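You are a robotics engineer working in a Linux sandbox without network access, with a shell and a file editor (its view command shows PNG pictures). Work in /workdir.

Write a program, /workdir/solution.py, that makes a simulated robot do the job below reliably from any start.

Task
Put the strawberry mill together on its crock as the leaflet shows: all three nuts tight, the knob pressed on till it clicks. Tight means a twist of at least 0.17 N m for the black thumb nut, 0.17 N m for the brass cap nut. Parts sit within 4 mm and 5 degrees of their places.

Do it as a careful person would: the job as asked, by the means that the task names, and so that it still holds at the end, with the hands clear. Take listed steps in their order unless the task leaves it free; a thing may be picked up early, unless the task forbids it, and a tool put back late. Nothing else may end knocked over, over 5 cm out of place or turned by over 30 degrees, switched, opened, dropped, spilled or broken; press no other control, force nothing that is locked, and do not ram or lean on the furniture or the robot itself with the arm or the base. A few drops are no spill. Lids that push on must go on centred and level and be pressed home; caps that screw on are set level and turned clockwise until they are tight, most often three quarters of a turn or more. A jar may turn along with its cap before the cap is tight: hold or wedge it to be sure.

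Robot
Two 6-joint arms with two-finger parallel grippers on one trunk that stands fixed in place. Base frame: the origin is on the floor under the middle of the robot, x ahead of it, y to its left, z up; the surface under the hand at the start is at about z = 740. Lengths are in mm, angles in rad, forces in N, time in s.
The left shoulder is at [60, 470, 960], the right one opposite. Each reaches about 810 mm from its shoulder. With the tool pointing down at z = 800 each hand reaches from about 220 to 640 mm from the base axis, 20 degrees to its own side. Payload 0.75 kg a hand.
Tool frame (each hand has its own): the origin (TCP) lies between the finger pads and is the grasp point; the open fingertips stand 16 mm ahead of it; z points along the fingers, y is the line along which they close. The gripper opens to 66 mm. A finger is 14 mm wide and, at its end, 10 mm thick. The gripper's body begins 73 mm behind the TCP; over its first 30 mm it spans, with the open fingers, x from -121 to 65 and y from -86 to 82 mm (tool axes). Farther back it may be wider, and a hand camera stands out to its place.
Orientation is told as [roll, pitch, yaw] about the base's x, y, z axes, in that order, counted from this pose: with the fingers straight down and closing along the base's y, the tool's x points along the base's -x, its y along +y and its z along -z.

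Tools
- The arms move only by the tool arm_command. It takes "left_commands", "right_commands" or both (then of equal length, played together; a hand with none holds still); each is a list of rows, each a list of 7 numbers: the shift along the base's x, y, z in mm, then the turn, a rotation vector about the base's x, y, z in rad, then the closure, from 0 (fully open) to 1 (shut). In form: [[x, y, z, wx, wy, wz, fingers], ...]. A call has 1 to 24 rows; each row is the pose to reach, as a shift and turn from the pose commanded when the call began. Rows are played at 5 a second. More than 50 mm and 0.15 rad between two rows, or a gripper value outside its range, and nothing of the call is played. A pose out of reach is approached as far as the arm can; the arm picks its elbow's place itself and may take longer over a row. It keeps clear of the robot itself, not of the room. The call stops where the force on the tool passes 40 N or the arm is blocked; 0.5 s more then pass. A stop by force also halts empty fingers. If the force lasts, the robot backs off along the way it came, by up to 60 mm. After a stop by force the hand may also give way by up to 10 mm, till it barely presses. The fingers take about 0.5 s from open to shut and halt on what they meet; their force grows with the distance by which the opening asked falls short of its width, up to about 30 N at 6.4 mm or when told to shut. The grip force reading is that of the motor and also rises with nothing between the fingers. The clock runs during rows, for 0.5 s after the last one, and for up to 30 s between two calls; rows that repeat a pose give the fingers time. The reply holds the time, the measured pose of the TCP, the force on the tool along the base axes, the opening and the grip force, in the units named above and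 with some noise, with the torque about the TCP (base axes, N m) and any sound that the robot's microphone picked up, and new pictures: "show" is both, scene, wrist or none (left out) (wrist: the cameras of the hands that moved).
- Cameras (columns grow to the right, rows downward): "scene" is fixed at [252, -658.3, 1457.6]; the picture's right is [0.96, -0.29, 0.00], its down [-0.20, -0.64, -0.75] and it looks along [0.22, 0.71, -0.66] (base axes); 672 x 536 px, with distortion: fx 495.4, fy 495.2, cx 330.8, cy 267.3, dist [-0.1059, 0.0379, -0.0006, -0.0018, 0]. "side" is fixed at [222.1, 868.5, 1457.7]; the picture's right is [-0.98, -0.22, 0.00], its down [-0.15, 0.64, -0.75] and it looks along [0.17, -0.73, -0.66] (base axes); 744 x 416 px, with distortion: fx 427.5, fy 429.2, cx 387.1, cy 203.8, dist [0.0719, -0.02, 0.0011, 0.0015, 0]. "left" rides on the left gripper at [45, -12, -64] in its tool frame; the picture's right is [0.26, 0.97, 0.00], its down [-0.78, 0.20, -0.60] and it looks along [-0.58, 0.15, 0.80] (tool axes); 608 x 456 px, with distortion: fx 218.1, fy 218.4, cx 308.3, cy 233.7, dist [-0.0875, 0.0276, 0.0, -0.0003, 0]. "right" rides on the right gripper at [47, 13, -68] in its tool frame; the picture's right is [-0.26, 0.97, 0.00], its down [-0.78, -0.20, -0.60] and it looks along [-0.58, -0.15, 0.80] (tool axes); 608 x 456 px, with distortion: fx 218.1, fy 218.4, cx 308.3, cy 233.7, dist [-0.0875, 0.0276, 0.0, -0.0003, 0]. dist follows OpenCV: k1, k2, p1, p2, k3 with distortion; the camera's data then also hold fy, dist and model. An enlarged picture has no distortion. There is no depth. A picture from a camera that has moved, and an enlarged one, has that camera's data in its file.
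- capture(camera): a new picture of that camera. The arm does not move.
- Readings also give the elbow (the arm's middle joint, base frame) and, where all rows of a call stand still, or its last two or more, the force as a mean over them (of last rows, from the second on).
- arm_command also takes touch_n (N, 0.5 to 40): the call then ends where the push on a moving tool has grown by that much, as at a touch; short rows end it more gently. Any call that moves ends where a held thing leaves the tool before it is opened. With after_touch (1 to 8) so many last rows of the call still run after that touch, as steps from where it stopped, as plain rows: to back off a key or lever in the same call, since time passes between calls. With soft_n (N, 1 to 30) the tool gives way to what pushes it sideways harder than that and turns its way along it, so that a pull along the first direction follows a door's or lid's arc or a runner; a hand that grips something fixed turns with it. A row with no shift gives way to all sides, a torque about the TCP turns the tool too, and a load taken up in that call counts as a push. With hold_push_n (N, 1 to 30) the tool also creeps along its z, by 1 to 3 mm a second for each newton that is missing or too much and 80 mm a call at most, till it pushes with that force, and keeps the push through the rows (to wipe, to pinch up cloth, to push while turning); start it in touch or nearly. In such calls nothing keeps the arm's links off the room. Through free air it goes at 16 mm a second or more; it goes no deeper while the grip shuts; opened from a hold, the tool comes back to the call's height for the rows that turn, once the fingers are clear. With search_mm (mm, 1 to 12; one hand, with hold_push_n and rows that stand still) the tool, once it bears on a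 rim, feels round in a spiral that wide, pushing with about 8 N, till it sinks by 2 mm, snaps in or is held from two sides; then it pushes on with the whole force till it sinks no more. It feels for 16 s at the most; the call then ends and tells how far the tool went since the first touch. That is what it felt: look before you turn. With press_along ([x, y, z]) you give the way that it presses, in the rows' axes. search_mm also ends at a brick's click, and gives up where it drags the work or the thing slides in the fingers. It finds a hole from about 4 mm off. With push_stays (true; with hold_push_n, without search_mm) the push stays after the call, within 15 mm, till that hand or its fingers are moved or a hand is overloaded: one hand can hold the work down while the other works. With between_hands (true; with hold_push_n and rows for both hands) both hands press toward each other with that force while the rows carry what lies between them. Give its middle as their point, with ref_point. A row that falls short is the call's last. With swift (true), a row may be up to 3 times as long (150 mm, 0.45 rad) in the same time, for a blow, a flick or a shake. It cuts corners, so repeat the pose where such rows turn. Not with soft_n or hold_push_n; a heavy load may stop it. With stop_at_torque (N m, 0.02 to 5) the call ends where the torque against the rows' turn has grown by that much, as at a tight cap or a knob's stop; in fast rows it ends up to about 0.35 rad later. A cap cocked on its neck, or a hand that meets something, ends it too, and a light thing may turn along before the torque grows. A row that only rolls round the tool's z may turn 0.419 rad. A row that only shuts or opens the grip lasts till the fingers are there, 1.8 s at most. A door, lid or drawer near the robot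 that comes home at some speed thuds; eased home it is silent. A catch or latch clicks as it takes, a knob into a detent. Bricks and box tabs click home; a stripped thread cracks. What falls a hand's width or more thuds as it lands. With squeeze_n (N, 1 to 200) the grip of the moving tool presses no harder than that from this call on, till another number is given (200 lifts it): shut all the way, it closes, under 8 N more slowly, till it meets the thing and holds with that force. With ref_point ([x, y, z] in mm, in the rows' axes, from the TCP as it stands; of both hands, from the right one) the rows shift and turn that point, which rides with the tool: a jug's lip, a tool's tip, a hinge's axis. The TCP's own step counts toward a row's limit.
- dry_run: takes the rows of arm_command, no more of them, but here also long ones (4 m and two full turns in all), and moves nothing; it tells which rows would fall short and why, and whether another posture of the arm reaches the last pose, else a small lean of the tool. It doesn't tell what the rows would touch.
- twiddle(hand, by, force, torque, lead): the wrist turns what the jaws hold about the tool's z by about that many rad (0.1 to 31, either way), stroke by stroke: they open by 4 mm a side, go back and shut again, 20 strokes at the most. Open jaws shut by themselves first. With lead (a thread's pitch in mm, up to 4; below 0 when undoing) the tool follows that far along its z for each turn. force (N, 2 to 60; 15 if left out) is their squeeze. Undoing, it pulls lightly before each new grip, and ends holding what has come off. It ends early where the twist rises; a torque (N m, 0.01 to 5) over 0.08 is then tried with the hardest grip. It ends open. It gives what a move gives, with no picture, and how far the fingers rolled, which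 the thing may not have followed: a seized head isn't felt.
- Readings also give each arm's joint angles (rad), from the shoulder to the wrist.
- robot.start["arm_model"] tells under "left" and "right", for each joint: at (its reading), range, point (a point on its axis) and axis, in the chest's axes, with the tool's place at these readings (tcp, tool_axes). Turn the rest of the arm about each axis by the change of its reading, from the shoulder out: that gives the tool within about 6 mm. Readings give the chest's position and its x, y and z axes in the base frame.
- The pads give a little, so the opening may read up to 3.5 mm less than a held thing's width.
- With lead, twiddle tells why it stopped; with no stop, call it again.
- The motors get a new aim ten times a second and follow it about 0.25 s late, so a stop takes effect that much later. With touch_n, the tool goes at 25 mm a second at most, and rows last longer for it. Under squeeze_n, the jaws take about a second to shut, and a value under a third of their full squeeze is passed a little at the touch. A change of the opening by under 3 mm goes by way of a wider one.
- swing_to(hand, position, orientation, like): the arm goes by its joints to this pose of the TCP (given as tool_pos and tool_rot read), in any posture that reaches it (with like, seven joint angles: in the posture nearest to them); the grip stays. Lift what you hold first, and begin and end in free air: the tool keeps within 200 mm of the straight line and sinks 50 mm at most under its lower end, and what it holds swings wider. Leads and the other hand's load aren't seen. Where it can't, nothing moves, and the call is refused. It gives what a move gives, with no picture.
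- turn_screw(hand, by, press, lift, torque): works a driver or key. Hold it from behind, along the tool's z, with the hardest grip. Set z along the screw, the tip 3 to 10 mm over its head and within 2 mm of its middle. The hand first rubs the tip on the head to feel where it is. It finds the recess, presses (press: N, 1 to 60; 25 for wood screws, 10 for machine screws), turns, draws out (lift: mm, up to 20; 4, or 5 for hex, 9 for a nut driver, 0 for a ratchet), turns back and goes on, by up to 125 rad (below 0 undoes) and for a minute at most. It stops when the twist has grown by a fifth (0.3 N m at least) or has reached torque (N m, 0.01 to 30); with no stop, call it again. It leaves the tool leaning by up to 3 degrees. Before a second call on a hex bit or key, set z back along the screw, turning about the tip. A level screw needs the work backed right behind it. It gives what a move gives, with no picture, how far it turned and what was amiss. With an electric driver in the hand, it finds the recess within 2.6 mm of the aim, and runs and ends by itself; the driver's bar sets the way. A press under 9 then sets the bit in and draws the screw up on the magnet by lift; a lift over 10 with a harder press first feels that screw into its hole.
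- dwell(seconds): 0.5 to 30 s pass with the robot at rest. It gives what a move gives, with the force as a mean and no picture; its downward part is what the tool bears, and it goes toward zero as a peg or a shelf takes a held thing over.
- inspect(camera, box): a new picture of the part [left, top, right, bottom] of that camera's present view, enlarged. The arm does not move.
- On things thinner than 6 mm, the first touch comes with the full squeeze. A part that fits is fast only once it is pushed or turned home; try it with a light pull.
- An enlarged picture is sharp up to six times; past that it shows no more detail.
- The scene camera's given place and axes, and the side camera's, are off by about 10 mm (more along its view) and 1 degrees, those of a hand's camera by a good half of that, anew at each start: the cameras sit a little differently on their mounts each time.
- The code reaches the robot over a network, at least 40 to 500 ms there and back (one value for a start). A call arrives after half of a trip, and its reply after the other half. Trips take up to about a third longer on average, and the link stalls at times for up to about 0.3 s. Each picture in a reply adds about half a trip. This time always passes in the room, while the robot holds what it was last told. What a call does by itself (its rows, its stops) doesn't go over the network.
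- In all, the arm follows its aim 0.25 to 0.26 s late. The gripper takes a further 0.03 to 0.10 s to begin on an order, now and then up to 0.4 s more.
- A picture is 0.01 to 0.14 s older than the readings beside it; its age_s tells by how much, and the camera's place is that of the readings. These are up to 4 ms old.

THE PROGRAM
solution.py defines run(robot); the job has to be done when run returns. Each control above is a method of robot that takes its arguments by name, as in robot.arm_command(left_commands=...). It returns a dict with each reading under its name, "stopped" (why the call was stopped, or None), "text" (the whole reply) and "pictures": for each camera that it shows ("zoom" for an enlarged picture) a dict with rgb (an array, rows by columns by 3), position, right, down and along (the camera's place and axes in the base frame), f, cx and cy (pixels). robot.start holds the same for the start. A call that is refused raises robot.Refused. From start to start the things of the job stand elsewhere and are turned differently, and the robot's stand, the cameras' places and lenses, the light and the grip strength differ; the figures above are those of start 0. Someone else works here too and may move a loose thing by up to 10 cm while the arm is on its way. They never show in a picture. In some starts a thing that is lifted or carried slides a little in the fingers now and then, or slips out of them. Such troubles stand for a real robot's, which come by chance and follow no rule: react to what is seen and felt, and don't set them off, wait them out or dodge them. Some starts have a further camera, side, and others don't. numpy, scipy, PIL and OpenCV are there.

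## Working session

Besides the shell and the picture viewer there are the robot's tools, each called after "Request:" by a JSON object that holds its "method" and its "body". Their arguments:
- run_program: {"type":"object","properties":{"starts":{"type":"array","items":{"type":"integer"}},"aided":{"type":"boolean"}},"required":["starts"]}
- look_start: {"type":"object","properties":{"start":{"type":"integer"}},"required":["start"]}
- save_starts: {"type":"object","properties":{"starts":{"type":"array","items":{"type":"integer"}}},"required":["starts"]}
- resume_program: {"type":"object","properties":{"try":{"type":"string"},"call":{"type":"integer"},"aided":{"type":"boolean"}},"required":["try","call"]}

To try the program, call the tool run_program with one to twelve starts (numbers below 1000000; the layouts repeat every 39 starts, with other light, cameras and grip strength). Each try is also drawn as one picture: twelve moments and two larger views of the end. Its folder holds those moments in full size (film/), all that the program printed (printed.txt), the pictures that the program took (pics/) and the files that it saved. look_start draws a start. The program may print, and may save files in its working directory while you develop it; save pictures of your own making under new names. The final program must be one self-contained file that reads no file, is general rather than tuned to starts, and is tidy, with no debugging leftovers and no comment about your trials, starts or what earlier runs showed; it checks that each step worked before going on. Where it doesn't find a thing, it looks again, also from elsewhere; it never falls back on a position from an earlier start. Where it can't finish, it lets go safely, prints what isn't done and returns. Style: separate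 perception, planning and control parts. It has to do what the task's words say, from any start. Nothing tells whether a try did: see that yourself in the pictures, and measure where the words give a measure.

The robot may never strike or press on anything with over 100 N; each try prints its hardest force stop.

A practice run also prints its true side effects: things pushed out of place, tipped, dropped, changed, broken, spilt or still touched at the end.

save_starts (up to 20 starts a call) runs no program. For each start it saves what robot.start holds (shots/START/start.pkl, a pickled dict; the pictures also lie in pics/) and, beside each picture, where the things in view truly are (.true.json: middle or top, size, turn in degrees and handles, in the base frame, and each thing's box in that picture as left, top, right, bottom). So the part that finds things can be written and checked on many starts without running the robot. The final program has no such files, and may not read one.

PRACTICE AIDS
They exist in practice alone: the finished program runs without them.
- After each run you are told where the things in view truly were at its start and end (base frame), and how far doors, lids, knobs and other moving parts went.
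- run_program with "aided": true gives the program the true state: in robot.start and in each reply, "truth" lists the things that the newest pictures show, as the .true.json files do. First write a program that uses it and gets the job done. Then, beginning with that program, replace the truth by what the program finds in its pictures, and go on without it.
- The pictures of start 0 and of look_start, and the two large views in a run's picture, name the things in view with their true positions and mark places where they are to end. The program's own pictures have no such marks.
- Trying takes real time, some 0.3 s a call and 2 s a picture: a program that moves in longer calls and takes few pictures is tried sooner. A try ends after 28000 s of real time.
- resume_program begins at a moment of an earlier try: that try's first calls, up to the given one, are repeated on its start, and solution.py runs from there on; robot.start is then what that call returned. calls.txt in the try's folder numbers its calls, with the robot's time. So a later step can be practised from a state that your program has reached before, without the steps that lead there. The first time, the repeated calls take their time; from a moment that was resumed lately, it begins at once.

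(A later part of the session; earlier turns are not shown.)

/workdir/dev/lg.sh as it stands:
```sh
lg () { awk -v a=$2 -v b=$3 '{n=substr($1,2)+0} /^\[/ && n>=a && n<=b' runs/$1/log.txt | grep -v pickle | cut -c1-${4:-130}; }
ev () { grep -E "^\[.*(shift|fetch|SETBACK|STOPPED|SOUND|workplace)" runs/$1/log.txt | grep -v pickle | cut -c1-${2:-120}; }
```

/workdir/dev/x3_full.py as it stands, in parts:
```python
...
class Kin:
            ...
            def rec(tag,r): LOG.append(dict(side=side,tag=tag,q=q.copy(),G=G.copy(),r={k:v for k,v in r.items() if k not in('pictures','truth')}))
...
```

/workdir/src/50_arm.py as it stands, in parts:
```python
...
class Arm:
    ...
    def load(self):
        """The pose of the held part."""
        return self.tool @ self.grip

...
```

Request:
{"method": "run_program", "body": {"starts": [92,93,94,95,96,97,98,99,100,101,102,103], "aided": true}}

```text
start 92: the program ran to its end; ended at 1725 s after 1006 calls; force stops 0; side effects: none; picture: runs/050_start92/film.png
truly, at the start (base frame, mm): stoneware crock middle [556.0, -97.0, 795.0], turned 0.0 degrees; mill hopper middle [640.0, 313.0, 775.0], turned 150.0 degrees; sieve disc middle [437.0, 307.0, 754.0], turned -122.0 degrees; mill paddle middle [416.0, 92.0, 773.0], turned -134.0 degrees; red bridge bar middle [555.0, -305.0, 759.0], turned 0.0 degrees; mill crank middle [474.0, -370.0, 757.0], turned -83.0 degrees; black thumb nut middle [562.0, -405.0, 751.0], turned -120.0 degrees; black thumb nut middle [694.0, -126.0, 747.0], turned 9.0 degrees; brass cap nut middle [485.0, -519.0, 748.0], turned -62.0 degrees; red crank knob middle [746.0, -375.0, 757.0], turned 162.0 degrees; yellow crank tray middle [555.0, -355.0, 748.0],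 turned -90.0 degrees; teal t-shirt middle [614.0, 780.0, 742.0]; yellow hopper tray middle [548.0, 292.0, 749.0], turned -90.0 degrees
truly, at the end (base frame, mm): stoneware crock middle [430.0, -148.0, 795.0], turned -22.0 degrees; mill hopper middle [432.0, -150.0, 831.0], turned 158.0 degrees; sieve disc middle [432.0, -150.0, 813.0], turned -12.0 degrees; mill paddle middle [431.0, -150.0, 840.0], turned -80.0 degrees; red bridge bar middle [432.0, -149.0, 852.0], turned -22.0 degrees; mill crank middle [405.0, -139.0, 869.0], turned 157.0 degrees; black thumb nut middle [512.0, -182.0, 862.0], turned 46.0 degrees; black thumb nut middle [353.0, -117.0, 862.0], turned -73.0 degrees; brass cap nut middle [430.0, -149.0, 874.0], turned 160.0 degrees; red crank knob middle [378.0, -128.0, 881.0], turned 171.0 degrees; yellow crank tray middle [555.0, -355.0, 748.0], turned -90.0 degrees; yellow hopper tray middle [548.0, 292.0, 749.0], turned -90.0 degrees
A setback on the way to the sieve: the sieve is not where it was.
The nut is tight: it bore a twist of 0.29 N m.
The second nut is tight: it bore a twist of 0.32 N m.
The cap is tight: it bore a twist of 0.32 N m.
The knob has clicked home.
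undone [] 1725.1

start 93: the program ran to its end; ended at 1943 s after 1112 calls; force stops 0; side effects: none; picture: runs/050_start93/film.png
truly, at the start (base frame, mm): stoneware crock middle [365.0, -41.0, 795.0], turned 174.0 degrees; mill hopper middle [554.0, 282.0, 775.0], turned 73.0 degrees; sieve disc middle [387.0, 393.0, 754.0], turned -6.0 degrees; mill paddle middle [372.0, 115.0, 773.0], turned -139.0 degrees; red bridge bar middle [434.0, -230.0, 759.0], turned -2.0 degrees; mill crank middle [611.0, -236.0, 762.0], turned 124.0 degrees; black thumb nut middle [605.0, -102.0, 747.0], turned 104.0 degrees; black thumb nut middle [471.0, -444.0, 747.0], turned 173.0 degrees; brass cap nut middle [334.0, -343.0, 752.0], turned 34.0 degrees; red crank knob middle [421.0, -185.0, 761.0], turned -161.0 degrees; yellow crank tray middle [432.0, -280.0, 748.0], turned -92.0 degrees; yellow hopper tray middle [455.0, 325.0, 749.0], turned -90.0 degrees
truly, at the end (base frame, mm): stoneware crock middle [330.0, -73.0, 795.0], turned 163.0 degrees; mill hopper middle [332.0, -74.0, 831.0], turned -17.0 degrees; sieve disc middle [333.0, -73.0, 813.0], turned 39.0 degrees; mill paddle middle [333.0, -73.0, 840.0], turned -12.0 degrees; red bridge bar middle [333.0, -73.0, 852.0], turned -16.0 degrees; mill crank middle [305.0, -67.0, 870.0], turned 167.0 degrees; black thumb nut middle [250.0, -49.0, 862.0], turned -92.0 degrees; black thumb nut middle [415.0, -98.0, 862.0], turned -15.0 degrees; brass cap nut middle [332.0, -73.0, 874.0], turned -115.0 degrees; red crank knob middle [277.0, -61.0, 881.0], turned -149.0 degrees; yellow hopper tray middle [455.0, 325.0, 749.0], turned -90.0 degrees; yellow crank tray middle [432.0, -280.0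, 748.0], turned -92.0 degrees
The nut is tight: it bore a twist of 0.44 N m.
A setback on the way to the second nut: the second nut is not where it was.
The second nut is tight: it bore a twist of 0.31 N m.
The cap is tight: it bore a twist of 0.28 N m.
The knob has clicked home.
undone [] 1942.5

start 94: the program ran to its end; ended at 1877 s after 967 calls; force stops 0; side effects: none; picture: runs/050_start94/film.png
truly, at the start (base frame, mm): stoneware crock middle [608.0, -47.0, 795.0], turned -167.0 degrees; mill hopper middle [626.0, 288.0, 775.0], turned -88.0 degrees; sieve disc middle [452.0, 300.0, 754.0], turned 86.0 degrees; mill paddle middle [445.0, 189.0, 777.0], turned -94.0 degrees; red bridge bar middle [555.0, -305.0, 759.0], turned 0.0 degrees; mill crank middle [403.0, -499.0, 753.0], turned 149.0 degrees; black thumb nut middle [472.0, -424.0, 751.0], turned 62.0 degrees; black thumb nut middle [471.0, -530.0, 747.0], turned 163.0 degrees; brass cap nut middle [683.0, -394.0, 752.0], turned -101.0 degrees; red crank knob middle [420.0, -196.0, 757.0], turned -115.0 degrees; yellow crank tray middle [555.0, -355.0, 748.0], turned -90.0 degrees; yellow hopper tray middle [534.0, 240.0, 749.0], turned -94.0 degrees
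truly, at the end (base frame, mm): stoneware crock middle [432.0, -159.0, 795.0], turned 170.0 degrees; mill hopper middle [432.0, -158.0, 831.0], turned 170.0 degrees; sieve disc middle [432.0, -158.0, 813.0], turned -150.0 degrees; mill paddle middle [432.0, -158.0, 840.0], turned 160.0 degrees; red bridge bar middle [432.0, -158.0, 852.0], turned -10.0 degrees; mill crank middle [405.0, -148.0, 870.0], turned 159.0 degrees; black thumb nut middle [347.0, -143.0, 862.0], turned -96.0 degrees; black thumb nut middle [516.0, -173.0, 862.0], turned -9.0 degrees; brass cap nut middle [431.0, -158.0, 874.0], turned -79.0 degrees; red crank knob middle [378.0, -138.0, 881.0], turned 95.0 degrees; yellow crank tray middle [555.0, -355.0, 748.0], turned -90.0 degrees; yellow hopper tray middle [532.0, 241.0, 749.0], turned -94.0 degrees
The nut is tight: it bore a twist of 0.31 N m.
The second nut is tight: it bore a twist of 0.29 N m.
The cap is tight: it bore a twist of 0.51 N m.
The knob has clicked home.
undone [] 1877.3

start 95: the program ran to its end; ended at 1796 s after 1066 calls; force stops 0; side effects: none; picture: runs/050_start95/film.png
truly, at the start (base frame, mm): stoneware crock middle [546.0, 35.0, 795.0], turned 16.0 degrees; mill hopper middle [621.0, 347.0, 775.0], turned -98.0 degrees; sieve disc middle [475.0, 423.0, 754.0], turned 82.0 degrees; mill paddle middle [459.0, 312.0, 777.0], turned -98.0 degrees; red bridge bar middle [555.0, -255.0, 759.0], turned 0.0 degrees; mill crank middle [403.0, -457.0, 761.0], turned -85.0 degrees; black thumb nut middle [486.0, -151.0, 747.0], turned 120.0 degrees; black thumb nut middle [554.0, -467.0, 747.0], turned -31.0 degrees; brass cap nut middle [641.0, -105.0, 748.0], turned -105.0 degrees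; red crank knob middle [555.0, -408.0, 761.0], turned -69.0 degrees; yellow hopper tray middle [551.0, 357.0, 749.0], turned -98.0 degrees; yellow crank tray middle [555.0, -305.0, 748.0], turned -90.0 degrees
truly, at the end (base frame, mm): stoneware crock middle [436.0, 142.0, 795.0], turned 13.0 degrees; mill hopper middle [439.0, 141.0, 831.0], turned -167.0 degrees; sieve disc middle [440.0, 142.0, 813.0], turned 6.0 degrees; mill paddle middle [439.0, 141.0, 840.0], turned -43.0 degrees; red bridge bar middle [439.0, 141.0, 852.0], turned 13.0 degrees; mill crank middle [412.0, 134.0, 869.0], turned -165.0 degrees; black thumb nut middle [355.0, 122.0, 862.0], turned -73.0 degrees; black thumb nut middle [522.0, 161.0, 862.0], turned -149.0 degrees; brass cap nut middle [438.0, 141.0, 874.0], turned -163.0 degrees; red crank knob middle [384.0, 126.0, 881.0], turned 120.0 degrees; yellow hopper tray middle [551.0, 357.0, 749.0], turned -98.0 degrees; yellow crank tray middle [555.0, -305.0, 748.0], turned -90.0 degrees
The nut is tight: it bore a twist of 0.28 N m.
The second nut is tight: it bore a twist of 0.27 N m.
A setback on the way to the crank: the crank slipped out of the fingers.
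A setback on the way to the cap: the cap is not in the fingers.
The cap is tight: it bore a twist of 0.46 N m.
The knob has clicked home.
undone [] 1796.0

start 96: the program ran to its end; ended at 1673 s after 1032 calls; force stops 0; side effects: none; picture: runs/050_start96/film.png
truly, at the start (base frame, mm): stoneware crock middle [430.0, 160.0, 795.0], turned -23.0 degrees; mill hopper middle [530.0, 398.0, 775.0], turned 79.0 degrees; sieve disc middle [345.0, 470.0, 754.0], turned 91.0 degrees; mill paddle middle [346.0, 358.0, 777.0], turned -89.0 degrees; red bridge bar middle [445.0, -132.0, 759.0], turned -6.0 degrees; mill crank middle [589.0, -235.0, 767.0], turned -143.0 degrees; black thumb nut middle [341.0, -76.0, 751.0], turned 69.0 degrees; black thumb nut middle [577.0, -161.0, 751.0], turned 48.0 degrees; brass cap nut middle [423.0, -372.0, 748.0], turned -27.0 degrees; red crank knob middle [317.0, -128.0, 761.0], turned -159.0 degrees; yellow crank tray middle [440.0, -182.0, 748.0], turned -96.0 degrees
truly, at the end (base frame, mm): stoneware crock middle [359.0, 192.0, 795.0], turned -28.0 degrees; mill hopper middle [362.0, 191.0, 831.0], turned -28.0 degrees; sieve disc middle [363.0, 192.0, 813.0], turned 63.0 degrees; mill paddle middle [362.0, 192.0, 840.0], turned 92.0 degrees; red bridge bar middle [362.0, 192.0, 852.0], turned -28.0 degrees; mill crank middle [337.0, 205.0, 869.0], turned 151.0 degrees; black thumb nut middle [286.0, 232.0, 862.0], turned -126.0 degrees; black thumb nut middle [437.0, 150.0, 862.0], turned -110.0 degrees; brass cap nut middle [361.0, 192.0, 874.0], turned -27.0 degrees; red crank knob middle [312.0, 219.0, 881.0], turned 94.0 degrees; yellow hopper tray middle [430.0, 417.0, 749.0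], turned -90.0 degrees; yellow crank tray middle [440.0, -182.0, 748.0], turned -96.0 degrees
The nut is tight: it bore a twist of 0.29 N m.
The second nut is tight: it bore a twist of 0.44 N m.
A setback on the way to the crank: the crank slipped out of the fingers.
The cap is tight: it bore a twist of 0.38 N m.
The knob has clicked home.
undone [] 1672.5

start 97: the program ran to its end; ended at 1585 s after 1005 calls; force stops 0; side effects: none; picture: runs/050_start97/film.png
truly, at the start (base frame, mm): stoneware crock middle [463.0, 20.0, 795.0], turned -179.0 degrees; mill hopper middle [562.0, 368.0, 775.0], turned -69.0 degrees; sieve disc middle [405.0, 433.0, 754.0], turned 96.0 degrees; mill paddle middle [650.0, 163.0, 773.0], turned 91.0 degrees; red bridge bar middle [485.0, -198.0, 759.0], turned 2.0 degrees; mill crank middle [316.0, -369.0, 753.0], turned -83.0 degrees; black thumb nut middle [502.0, -394.0, 747.0], turned 91.0 degrees; black thumb nut middle [440.0, -262.0, 751.0], turned 162.0 degrees; brass cap nut middle [426.0, -410.0, 748.0], turned 166.0 degrees; red crank knob middle [516.0, -305.0, 761.0], turned -161.0 degrees; yellow crank tray middle [487.0, -248.0, 748.0], turned -88.0 degrees
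truly, at the end (base frame, mm): stoneware crock middle [385.0, 166.0, 795.0], turned -169.0 degrees; mill hopper middle [387.0, 168.0, 831.0], turned -169.0 degrees; sieve disc middle [387.0, 169.0, 813.0], turned 17.0 degrees; mill paddle middle [387.0, 168.0, 840.0], turned -166.0 degrees; red bridge bar middle [386.0, 168.0, 852.0], turned -169.0 degrees; mill crank middle [359.0, 163.0, 870.0], turned -169.0 degrees; black thumb nut middle [471.0, 183.0, 862.0], turned -146.0 degrees; black thumb nut middle [302.0, 152.0, 862.0], turned -116.0 degrees; brass cap nut middle [386.0, 168.0, 874.0], turned 13.0 degrees; red crank knob middle [331.0, 157.0, 881.0], turned 94.0 degrees; yellow hopper tray middle [496.0, 388.0, 749.0], turned -84.0 degrees; yellow crank tray middle [487.0, -248.0, 748.0], turned -88.0 degrees
The nut is tight: it bore a twist of 0.27 N m.
The second nut is tight: it bore a twist of 0.34 N m.
The cap is tight: it bore a twist of 0.29 N m.
The knob has clicked home.
undone [] 1585.4

start 98: the program ran to its end; ended at 1763 s after 1026 calls; force stops 0; side effects: none; picture: runs/050_start98/film.png
truly, at the start (base frame, mm): stoneware crock middle [556.0, -18.0, 795.0], turned -165.0 degrees; mill hopper middle [627.0, 234.0, 775.0], turned -96.0 degrees; sieve disc middle [479.0, 305.0, 754.0], turned 84.0 degrees; mill paddle middle [467.0, 194.0, 777.0], turned -96.0 degrees; red bridge bar middle [555.0, -305.0, 759.0], turned 0.0 degrees; mill crank middle [589.0, -222.0, 763.0], turned 118.0 degrees; black thumb nut middle [477.0, -532.0, 747.0], turned 80.0 degrees; black thumb nut middle [382.0, -325.0, 747.0], turned 51.0 degrees; brass cap nut middle [403.0, -502.0, 748.0], turned 46.0 degrees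; red crank knob middle [705.0, -166.0, 757.0], turned -70.0 degrees; yellow crank tray middle [555.0, -355.0, 748.0], turned -90.0 degrees; teal t-shirt middle [614.0, 780.0, 742.0]
truly, at the end (base frame, mm): stoneware crock middle [423.0, -168.0, 795.0], turned 162.0 degrees; mill hopper middle [425.0, -169.0, 831.0], turned -18.0 degrees; sieve disc middle [424.0, -169.0, 813.0], turned -158.0 degrees; mill paddle middle [424.0, -169.0, 840.0], turned -133.0 degrees; red bridge bar middle [424.0, -169.0, 852.0], turned -18.0 degrees; mill crank middle [396.0, -162.0, 869.0], turned 164.0 degrees; black thumb nut middle [507.0, -196.0, 862.0], turned -113.0 degrees; black thumb nut middle [343.0, -143.0, 862.0], turned -131.0 degrees; brass cap nut middle [423.0, -169.0, 874.0], turned 61.0 degrees; red crank knob middle [369.0, -154.0, 881.0], turned -113.0 degrees; yellow crank tray middle [555.0, -356.0, 748.0], turned -90.0 degrees; yellow hopper tray middle [557.0, 242.0, 749.0], turned -96.0 degrees
The nut is tight: it bore a twist of 0.29 N m.
The second nut is tight: it bore a twist of 0.37 N m.
A setback on the way to the cap: the other hand missed the crank.
The cap is tight: it bore a twist of 0.51 N m.
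The knob has clicked home.
undone [] 1763.2

start 99: the program ran to its end; ended at 1847 s after 971 calls; force stops 0; side effects: none; picture: runs/050_start99/film.png
truly, at the start (base frame, mm): stoneware crock middle [374.0, 60.0, 795.0], turned 94.0 degrees; mill hopper middle [530.0, 477.0, 775.0], turned -76.0 degrees; sieve disc middle [555.0, 143.0, 750.0], turned -30.0 degrees; mill paddle middle [430.0, 243.0, 773.0], turned -168.0 degrees; red bridge bar middle [455.0, -155.0, 759.0], turned 0.0 degrees; mill crank middle [432.0, -383.0, 753.0], turned 170.0 degrees; black thumb nut middle [423.0, -271.0, 751.0], turned -152.0 degrees; black thumb nut middle [265.0, -161.0, 747.0], turned 21.0 degrees; brass cap nut middle [590.0, -111.0, 752.0], turned -105.0 degrees; red crank knob middle [359.0, -364.0, 757.0], turned -49.0 degrees; yellow crank tray middle [455.0, -205.0, 748.0], turned -90.0 degrees; yellow hopper tray middle [462.0, 460.0, 749.0], turned -76.0 degrees
truly, at the end (base frame, mm): stoneware crock middle [333.0, 98.0, 795.0], turned 12.0 degrees; mill hopper middle [333.0, 98.0, 831.0], turned -168.0 degrees; sieve disc middle [333.0, 99.0, 813.0], turned -60.0 degrees; mill paddle middle [332.0, 99.0, 840.0], turned 137.0 degrees; red bridge bar middle [333.0, 99.0, 852.0], turned 12.0 degrees; mill crank middle [305.0, 91.0, 869.0], turned -164.0 degrees; black thumb nut middle [417.0, 117.0, 862.0], turned 44.0 degrees; black thumb nut middle [249.0, 80.0, 862.0], turned 106.0 degrees; brass cap nut middle [331.0, 98.0, 874.0], turned 78.0 degrees; red crank knob middle [277.0, 82.0, 881.0], turned 156.0 degrees; yellow hopper tray middle [462.0, 460.0, 749.0], turned -76.0 degrees; yellow crank tray middle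 [455.0, -205.0, 748.0], turned -90.0 degrees
The nut is tight: it bore a twist of 0.29 N m.
The second nut is tight: it bore a twist of 0.27 N m.
The cap is tight: it bore a twist of 0.22 N m.
The knob has clicked home.
undone [] 1846.6

start 100: the program ran to its end; ended at 1891 s after 990 calls; force stops 0; side effects: none; picture: runs/050_start100/film.png
truly, at the start (base frame, mm): stoneware crock middle [458.0, 56.0, 795.0], turned -56.0 degrees; mill hopper middle [526.0, 429.0, 775.0], turned -85.0 degrees; sieve disc middle [367.0, 471.0, 754.0], turned 95.0 degrees; mill paddle middle [376.0, 360.0, 777.0], turned -85.0 degrees; red bridge bar middle [441.0, -173.0, 759.0], turned -4.0 degrees; mill crank middle [408.0, -253.0, 763.0], turned 108.0 degrees; black thumb nut middle [506.0, -234.0, 751.0], turned 128.0 degrees; black thumb nut middle [394.0, -403.0, 747.0], turned -118.0 degrees; brass cap nut middle [554.0, -130.0, 752.0], turned -2.0 degrees; red crank knob middle [471.0, -394.0, 757.0], turned 16.0 degrees; yellow crank tray middle [437.0, -223.0, 748.0], turned -94.0 degrees; yellow hopper tray middle [456.0, 424.0, 749.0], turned -85.0 degrees
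truly, at the end (base frame, mm): stoneware crock middle [337.0, 181.0, 795.0], turned -58.0 degrees; mill hopper middle [338.0, 181.0, 831.0], turned -58.0 degrees; sieve disc middle [340.0, 181.0, 813.0], turned 54.0 degrees; mill paddle middle [339.0, 181.0, 840.0], turned 122.0 degrees; red bridge bar middle [339.0, 181.0, 852.0], turned 123.0 degrees; mill crank middle [325.0, 206.0, 870.0], turned 120.0 degrees; black thumb nut middle [292.0, 254.0, 862.0], turned -80.0 degrees; black thumb nut middle [384.0, 108.0, 862.0], turned 64.0 degrees; brass cap nut middle [339.0, 182.0, 874.0], turned 30.0 degrees; red crank knob middle [311.0, 231.0, 881.0], turned -121.0 degrees; yellow hopper tray middle [455.0, 424.0, 749.0], turned -86.0 degrees; yellow crank tray middle [437.0, -223.0, 748.0], turned -94.0 degrees
The nut is tight: it bore a twist of 0.35 N m.
The second nut is tight: it bore a twist of 0.29 N m.
A setback on the way to the crank: the crank is not in the fingers.
The cap is tight: it bore a twist of 0.28 N m.
The knob has clicked home.
undone [] 1890.4

start 101: the program ran to its end; ended at 1631 s after 1048 calls; force stops 0; side effects: none; picture: runs/050_start101/film.png
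truly, at the start (base frame, mm): stoneware crock middle [517.0, 172.0, 795.0], turned 28.0 degrees; mill hopper middle [581.0, 495.0, 775.0], turned 5.0 degrees; sieve disc middle [412.0, 511.0, 754.0], turned 84.0 degrees; mill paddle middle [401.0, 400.0, 777.0], turned -96.0 degrees; red bridge bar middle [505.0, -155.0, 759.0], turned 0.0 degrees; mill crank middle [371.0, -371.0, 753.0], turned 35.0 degrees; black thumb nut middle [679.0, -286.0, 747.0], turned -31.0 degrees; black thumb nut middle [440.0, -343.0, 747.0], turned 3.0 degrees; brass cap nut middle [363.0, -264.0, 752.0], turned 121.0 degrees; red crank knob middle [373.0, -179.0, 761.0], turned 168.0 degrees; yellow crank tray middle [505.0, -205.0, 748.0], turned -90.0 degrees; yellow hopper tray middle [491.0, 448.0, 749.0], turned -96.0 degrees
truly, at the end (base frame, mm): stoneware crock middle [394.0, 207.0, 795.0], turned 6.0 degrees; mill hopper middle [396.0, 207.0, 831.0], turned 6.0 degrees; sieve disc middle [396.0, 207.0, 813.0], turned 28.0 degrees; mill paddle middle [396.0, 207.0, 840.0], turned 134.0 degrees; red bridge bar middle [396.0, 207.0, 852.0], turned -174.0 degrees; mill crank middle [368.0, 202.0, 869.0], turned -170.0 degrees; black thumb nut middle [310.0, 198.0, 862.0], turned 173.0 degrees; black thumb nut middle [481.0, 217.0, 862.0], turned 115.0 degrees; brass cap nut middle [395.0, 206.0, 874.0], turned -168.0 degrees; red crank knob middle [339.0, 197.0, 881.0], turned 47.0 degrees; yellow hopper tray middle [488.0, 448.0, 749.0], turned -96.0 degrees; yellow crank tray middle [505.0, -205.0, 748.0], turned -90.0 degrees
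The nut is tight: it bore a twist of 0.27 N m.
The second nut is tight: it bore a twist of 0.30 N m.
The cap is tight: it bore a twist of 0.28 N m.
The knob has clicked home.
undone [] 1630.8

start 102: the program ran to its end; ended at 1764 s after 1152 calls; force stops 0; side effects: none; picture: runs/050_start102/film.png
truly, at the start (base frame, mm): stoneware crock middle [480.0, 36.0, 795.0], turned 11.0 degrees; mill hopper middle [622.0, 348.0, 775.0], turned -74.0 degrees; sieve disc middle [464.0, 335.0, 754.0], turned 102.0 degrees; mill paddle middle [487.0, 225.0, 777.0], turned -78.0 degrees; red bridge bar middle [555.0, -305.0, 759.0], turned 0.0 degrees; mill crank middle [627.0, -58.0, 753.0], turned 85.0 degrees; black thumb nut middle [609.0, -514.0, 747.0], turned 144.0 degrees; black thumb nut middle [585.0, -205.0, 747.0], turned 128.0 degrees; brass cap nut middle [400.0, -158.0, 748.0], turned 29.0 degrees; red crank knob middle [476.0, -141.0, 757.0], turned -50.0 degrees; yellow crank tray middle [555.0, -355.0, 748.0], turned -90.0 degrees; yellow hopper tray middle [559.0, 298.0, 749.0], turned -78.0 degrees
truly, at the end (base frame, mm): stoneware crock middle [433.0, -96.0, 795.0], turned -7.0 degrees; mill hopper middle [435.0, -97.0, 831.0], turned 173.0 degrees; sieve disc middle [434.0, -97.0, 813.0], turned 93.0 degrees; mill paddle middle [434.0, -97.0, 840.0], turned 178.0 degrees; red bridge bar middle [434.0, -97.0, 852.0], turned -7.0 degrees; mill crank middle [406.0, -96.0, 870.0], turned 177.0 degrees; black thumb nut middle [350.0, -86.0, 862.0], turned -30.0 degrees; black thumb nut middle [520.0, -108.0, 862.0], turned 143.0 degrees; brass cap nut middle [433.0, -97.0, 874.0], turned 98.0 degrees; red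 crank knob middle [377.0, -94.0, 881.0], turned 143.0 degrees; yellow crank tray middle [555.0, -355.0, 748.0], turned -90.0 degrees; yellow hopper tray middle [557.0, 300.0, 749.0], turned -79.0 degrees
A setback on the way to the hopper: the hopper slipped out of the fingers.
The nut is tight: it bore a twist of 0.44 N m.
The second nut is tight: it bore a twist of 0.36 N m.
The cap is tight: it bore a twist of 0.23 N m.
The knob has clicked home.
undone [] 1763.9

start 103: the program ran to its end; ended at 1884 s after 1062 calls; force stops 0; side effects: none; picture: runs/050_start103/film.png
truly, at the start (base frame, mm): stoneware crock middle [559.0, -10.0, 795.0], turned -8.0 degrees; mill hopper middle [574.0, 315.0, 775.0], turned -88.0 degrees; sieve disc middle [393.0, 380.0, 754.0], turned 110.0 degrees; mill paddle middle [367.0, 90.0, 773.0], turned 171.0 degrees; red bridge bar middle [505.0, -255.0, 759.0], turned 0.0 degrees; mill crank middle [410.0, -437.0, 764.0], turned 72.0 degrees; black thumb nut middle [559.0, -152.0, 747.0], turned 157.0 degrees; black thumb nut middle [322.0, -268.0, 747.0], turned -171.0 degrees; brass cap nut middle [407.0, -97.0, 748.0], turned -140.0 degrees; red crank knob middle [444.0, -155.0, 757.0], turned 63.0 degrees; yellow crank tray middle [505.0, -305.0, 748.0], turned -90.0 degrees
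truly, at the end (base frame, mm): stoneware crock middle [383.0, -118.0, 795.0], turned -19.0 degrees; mill hopper middle [385.0, -119.0, 831.0], turned 160.0 degrees; sieve disc middle [386.0, -120.0, 813.0], turned -44.0 degrees; mill paddle middle [386.0, -120.0, 839.0], turned 116.0 degrees; red bridge bar middle [385.0, -121.0, 852.0], turned -20.0 degrees; mill crank middle [418.0, -418.0, 766.0], turned 95.0 degrees; black thumb nut middle [466.0, -148.0, 862.0], turned 120.0 degrees; black thumb nut middle [304.0, -90.0, 862.0], turned 132.0 degrees; brass cap nut middle [382.0, -413.0, 752.0], turned 172.0 degrees; red crank knob middle [364.0, -497.0, 757.0], turned 34.0 degrees; yellow hopper tray middle [504.0, 313.0, 749.0], turned -88.0 degrees; yellow crank tray middle [503.0, -304.0, 748.0], turned -88.0 degrees
A setback on the way to the hopper: there is nothing under the knob.
A setback on the way to the hopper: there is nothing under the cap.
A setback on the way to the sieve: there is no free way for the hand.
A setback on the way to the sieve: there is no free way for the hand.
A setback on the way to the nut: the hand cannot get to its place.
A setback on the way to the nut: the hand cannot get to its place.
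The nut is tight: it bore a twist of 0.33 N m.
The second nut is tight: it bore a twist of 0.27 N m.
A setback on the way to the crank: the crank lies where no hand can take it.
A setback on the way to the crank: the crank lies where no hand can take it.
A setback on the way to the crank: the crank lies where no hand can take it.
A setback on the way to the crank: the crank lies where no hand can take it.
A setback on the way to the crank: the crank lies where no hand can take it.
A setback on the way to the crank: the crank lies where no hand can take it.
A setback on the way to the crank: the crank lies where no hand can take it.
The mill is not finished. Not in place or not fast: crank, cap, knob.
undone ['crank', 'cap', 'knob'] 1884.1
```

```bash
cd /workdir; source dev/lg.sh; lg 050_start103 0 200 170 | grep -v "^\[.*down" | head -120
```

```text
[27] locate crock 0.61 400 [  2.   15.7  -0.6   3.5  -4.2 -12.8] 6.16
[29] locate crock 0.66 400 [ 1.8  2.5 -0.8  0.2  0.1  0.4] 1.51
[31] locate hopper 0.78 400 [ -4.4  -1.2   1.3   0.7  -0.1 -87.5] 5.97
[33] locate hopper 0.7 400 [ 1.2  1.2  0.8 -0.1 -0.3  0.3] 0.66
[35] locate hopper 0.74 400 [-0.4  0.1 -0.5  0.  -0.3  0.1] 0.24
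[38] locate hopper 0.66 400 [-0.3 -0.1 -0.2  0.4 -0.2  0. ] 0.2
[41] locate hopper 0.82 400 [-0.   0.1  0.1  0.2 -0.1 -0.1] 0.23
[44] locate crock 0.6 400 [10.6 11.8  1.5  0.4 -0.6  0.9] 0.87
[46] locate crock 0.58 400 [ 1.   0.3 -0.3 -0.  -0.3 -0.2] 1.09
[48] locate bar 0.64 400 [  3.5 -29.4  -0.9  -1.9   0.4   0.3] 4.09
[50] locate bar 0.6 400 [-0.9 -2.8  1.3 -0.3  0.3 -0.2] 0.45
[52] locate bar 0.46 400 [-0.2  1.2  0.   0.1  0.2  0. ] 0.18
[55] locate bar 0.64 400 [ 0.4 -0.   0.2 -0.1 -0.   0. ] 0.2
[58] locate bar 0.64 400 [ 0.4 -0.1 -0.2  0.8 -0.   0.1] 0.2
[60] misfits [3, 1, 2, 1, 1, 2, 1, 1, 2, 1, 1, 0, 0, 1] {'crock': ('crock', 0), 'hopper': ('hopper', 2), 'bar': ('bar', 9)}
[62] locate sieve 0.76 400 [ 0.5 -2.   1.1  0.5 -0.2  0.3] 0.16
[64] locate paddle 0.65 400 [ 0.3  1.1 -2.5  0.5 -0.5 -9.1] 0.43
[67] locate knob 0.74 400 [-0.5 -0.7 -0.5 -0.2 -0.1 -0. ] 0.18
[69] locate cap 0.79 376 [ 0.4  1.5 -0.3 -0.1 -0.2 -0.6] 0.12
[71] locate nut 0.78 271 [ 0.4  1.   0.6  0.1  0.1 -0.5] 0.17
[73] locate nut 0.78 253 [-1.9  0.2  0.2 -0.1 -0.  -1.7] 0.21
[75] locate crank 0.31 194 [-6.4 15.3 -2.8 -0.5 33.8 -4.1] 2.26
[110] locate crank 0.34 400 [-11.  -17.   -0.9 -17.7  15.8 -91.7] 2.13
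[112] locate crank 0.34 400 [  -8.2  -17.4   -2.9  -17.1    4.2 -113.5] 2.11
[114] locate crank 0.27 400 [  1.8  12.4  -5.4 -15.3  26.  -57.8] 2.09
[116] locate crank 0.35 400 [-11.9  11.6  -7.5  14.5  13.4  92. ] 2.03
[116] world {'leaflet': [710.0, -10.0, 740.0], 'crock': [554.0, -12.0, 739.0], 'hopper': [571.0, 314.0, 745.0], 'bar': [501.0, -258.0, 756.0], 'left tray': [502.0, 314.0,
[116] checkpoint map t 247.5 cpu 53 MB 254 02:34
[121] workplace [ 378. -116.] -17.65 2.49 now 83.03 0.4
[121] shift knob right 0.18 [ 340. -580.  740.]
[125] locate knob 0.65 376 [-0.2 -0.   0.4 -0.1 -0.1 -0. ] 0.12
[126] at 14 [-1.1  0.  -2.1  0.   0.2  0.1]
[127] locate knob 0.72 400 [-0.2 -0.2  0.2 -0.1 -0.   0. ] 0.09
[135] at 0 [-1.4 -0.3 -2.  -0.3  0.2 -0. ]
[136] shut 20.9 22
[138] locate knob 0.66 400 [ 1.  -2.   0.3  0.3 -0.1 -0. ] 0.12
[138] grip 20.9 [ 2.45 -0.06 29.54] [ 0.5 -0.1]
[141] locate knob 0.69 400 [ 0.4  0.3  0.  -0.   0.1  0. ] 0.12
[141] grip 20.9 [ 2.53 -0.11 29.54] [-0.8  0.3]
[145] SETBACK hopper there is nothing under the knob 
[150] locate knob 0.7 400 [ 0.3  0.7  0.2  0.1 -0.   0. ] 0.13
[150] grip 20.9 [ 2.53 -0.07 29.54] [ 1.6 -0.5]
[168] workplace [ 378. -116.] -17.65 1.69 now 83.03 0.4
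[168] shift cap right 0.14 [ 390. -560.  740.]
[171] locate cap 0.71 372 [-0.1 -0.5  0.5 -0.3 -0.1 -0. ] 0.14
[172] at 14 [-0.1  0.  -1.4 -0.3  0.1  0. ]
[173] locate cap 0.74 400 [ 0.2 -0.1  0.5 -0.2 -0.1 -0. ] 0.1
[175] at 0 [-0.5  0.1  0.1 -0.1  0.1  0.1]
[176] shut 22.0 23
[178] locate cap 0.62 378 [ 0.3 -0.2  0.4 -0.2  0.5 -0. ] 0.12
[178] grip 22.0 [-0.99  0.02 22.1 ] [0.7 0.6]
[181] locate cap 0.67 378 [ 0.5  0.3  0.3  0.3 -0.   0. ] 0.12
[181] grip 22.0 [-0.99  0.06 22.19] [-0.8 -0.2]
[185] SETBACK hopper there is nothing under the cap 
[190] locate cap 0.67 377 [ 0.4  0.5  0.4  0.1 -0.   0. ] 0.11
[190] grip 22.0 [-1.    0.06 22.19] [-0.3  0. ]
```

```bash
cd /workdir; cat dev/tb2.py; python dev/tb2.py 050_start103; python - <<'E'
import pickle
R=pickle.load(open('/workdir/runs/050_start103/rec.pkl','rb'))
last=None
for i,(n,k,r) in enumerate(R):
    for t in r.get('truth',[]):
        if t['name']=='mill crank':
            v=(t['centre'],t.get('yaw'),t.get('tilt'),t['foot_top_z'])
            if v!=last: print(i,v)
            last=v
print({t['name'] for n,k,r in R for t in r.get('truth',[])})
E
```

```text
__name__='x'
exec(open('/workdir/dev/tb1.py').read())
ims=[]
for run in sys.argv[1:]:
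    try: job=offline(run,'map')
    except Exception as e: print(run,e); continue
    pics=survey_pics(run,job); view=job.top_view(pics); T=view.table()
    im=colour_map(view); draw_hull(im,job.world.table,(0,0,255)); draw_hull(im,T)
    C=view.clutter([b for n,b in job.world.things.items() if 'tray' not in n]); C=C[inside(T,C)>0]
    ij=((C-view.GRID[0,0])/view.CELL).round().astype(int); im[ij[:,0],ij[:,1]]=(255,0,255)
    line=np.c_[np.arange(150,600,1.),np.zeros(450)]; row=np.c_[np.full(700,500.),-np.arange(700.)]
    print(run,'front old',line[inside(job.world.table,line)>0][0,0],'new',line[inside(T,line)>0][0,0],'yaw',round(bearing(-T[-1,:2])/DEG,1),'right old',row[inside(job.world.table,row)>0][-1,1],'new',row[inside(T,row)>0][-1,1])
    cv2.putText(im,run,(3,14),0,.5,(255,255,255),1); ims.append(im[30:])
tile(ims,3)
050_start103 front old 296.0 new 296.0 yaw -0.6 right old -699.0 new -699.0
0 ([410.0, -437.0, 764.0], 72.0, 18, [739.0, 788.0])
136 ([409.0, -435.0, 762.0], 74.0, 15, [740.0, 785.0])
137 ([408.0, -435.0, 762.0], 74.0, 15, [740.0, 785.0])
191 ([413.0, -409.0, 766.0], 94.0, 15, [744.0, 789.0])
193 ([413.0, -409.0, 766.0], 94.0, 16, [744.0, 789.0])
195 ([413.0, -409.0, 767.0], 94.0, 16, [744.0, 789.0])
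196 ([413.0, -408.0, 766.0], 94.0, 15, [744.0, 789.0])
222 ([414.0, -409.0, 766.0], 94.0, 15, [744.0, 789.0])
223 ([414.0, -411.0, 766.0], 94.0, 15, [744.0, 788.0])
224 ([415.0, -418.0, 766.0], 95.0, 14, [744.0, 788.0])
549 ([416.0, -418.0, 766.0], 95.0, 14, [744.0, 788.0])
570 ([416.0, -417.0, 766.0], 95.0, 14, [744.0, 788.0])
572 ([417.0, -417.0, 766.0], 95.0, 14, [744.0, 788.0])
677 ([418.0, -418.0, 766.0], 95.0, 14, [744.0, 788.0])
{'sieve disc', 'yellow crank tray', 'stoneware crock', 'red bridge bar', 'yellow hopper tray', 'mill paddle', 'teal t-shirt', 'mill leaflet', 'black thumb nut', 'red crank knob', 'green napkin', 'mill hopper', 'mill crank', 'brass cap nut'}
```

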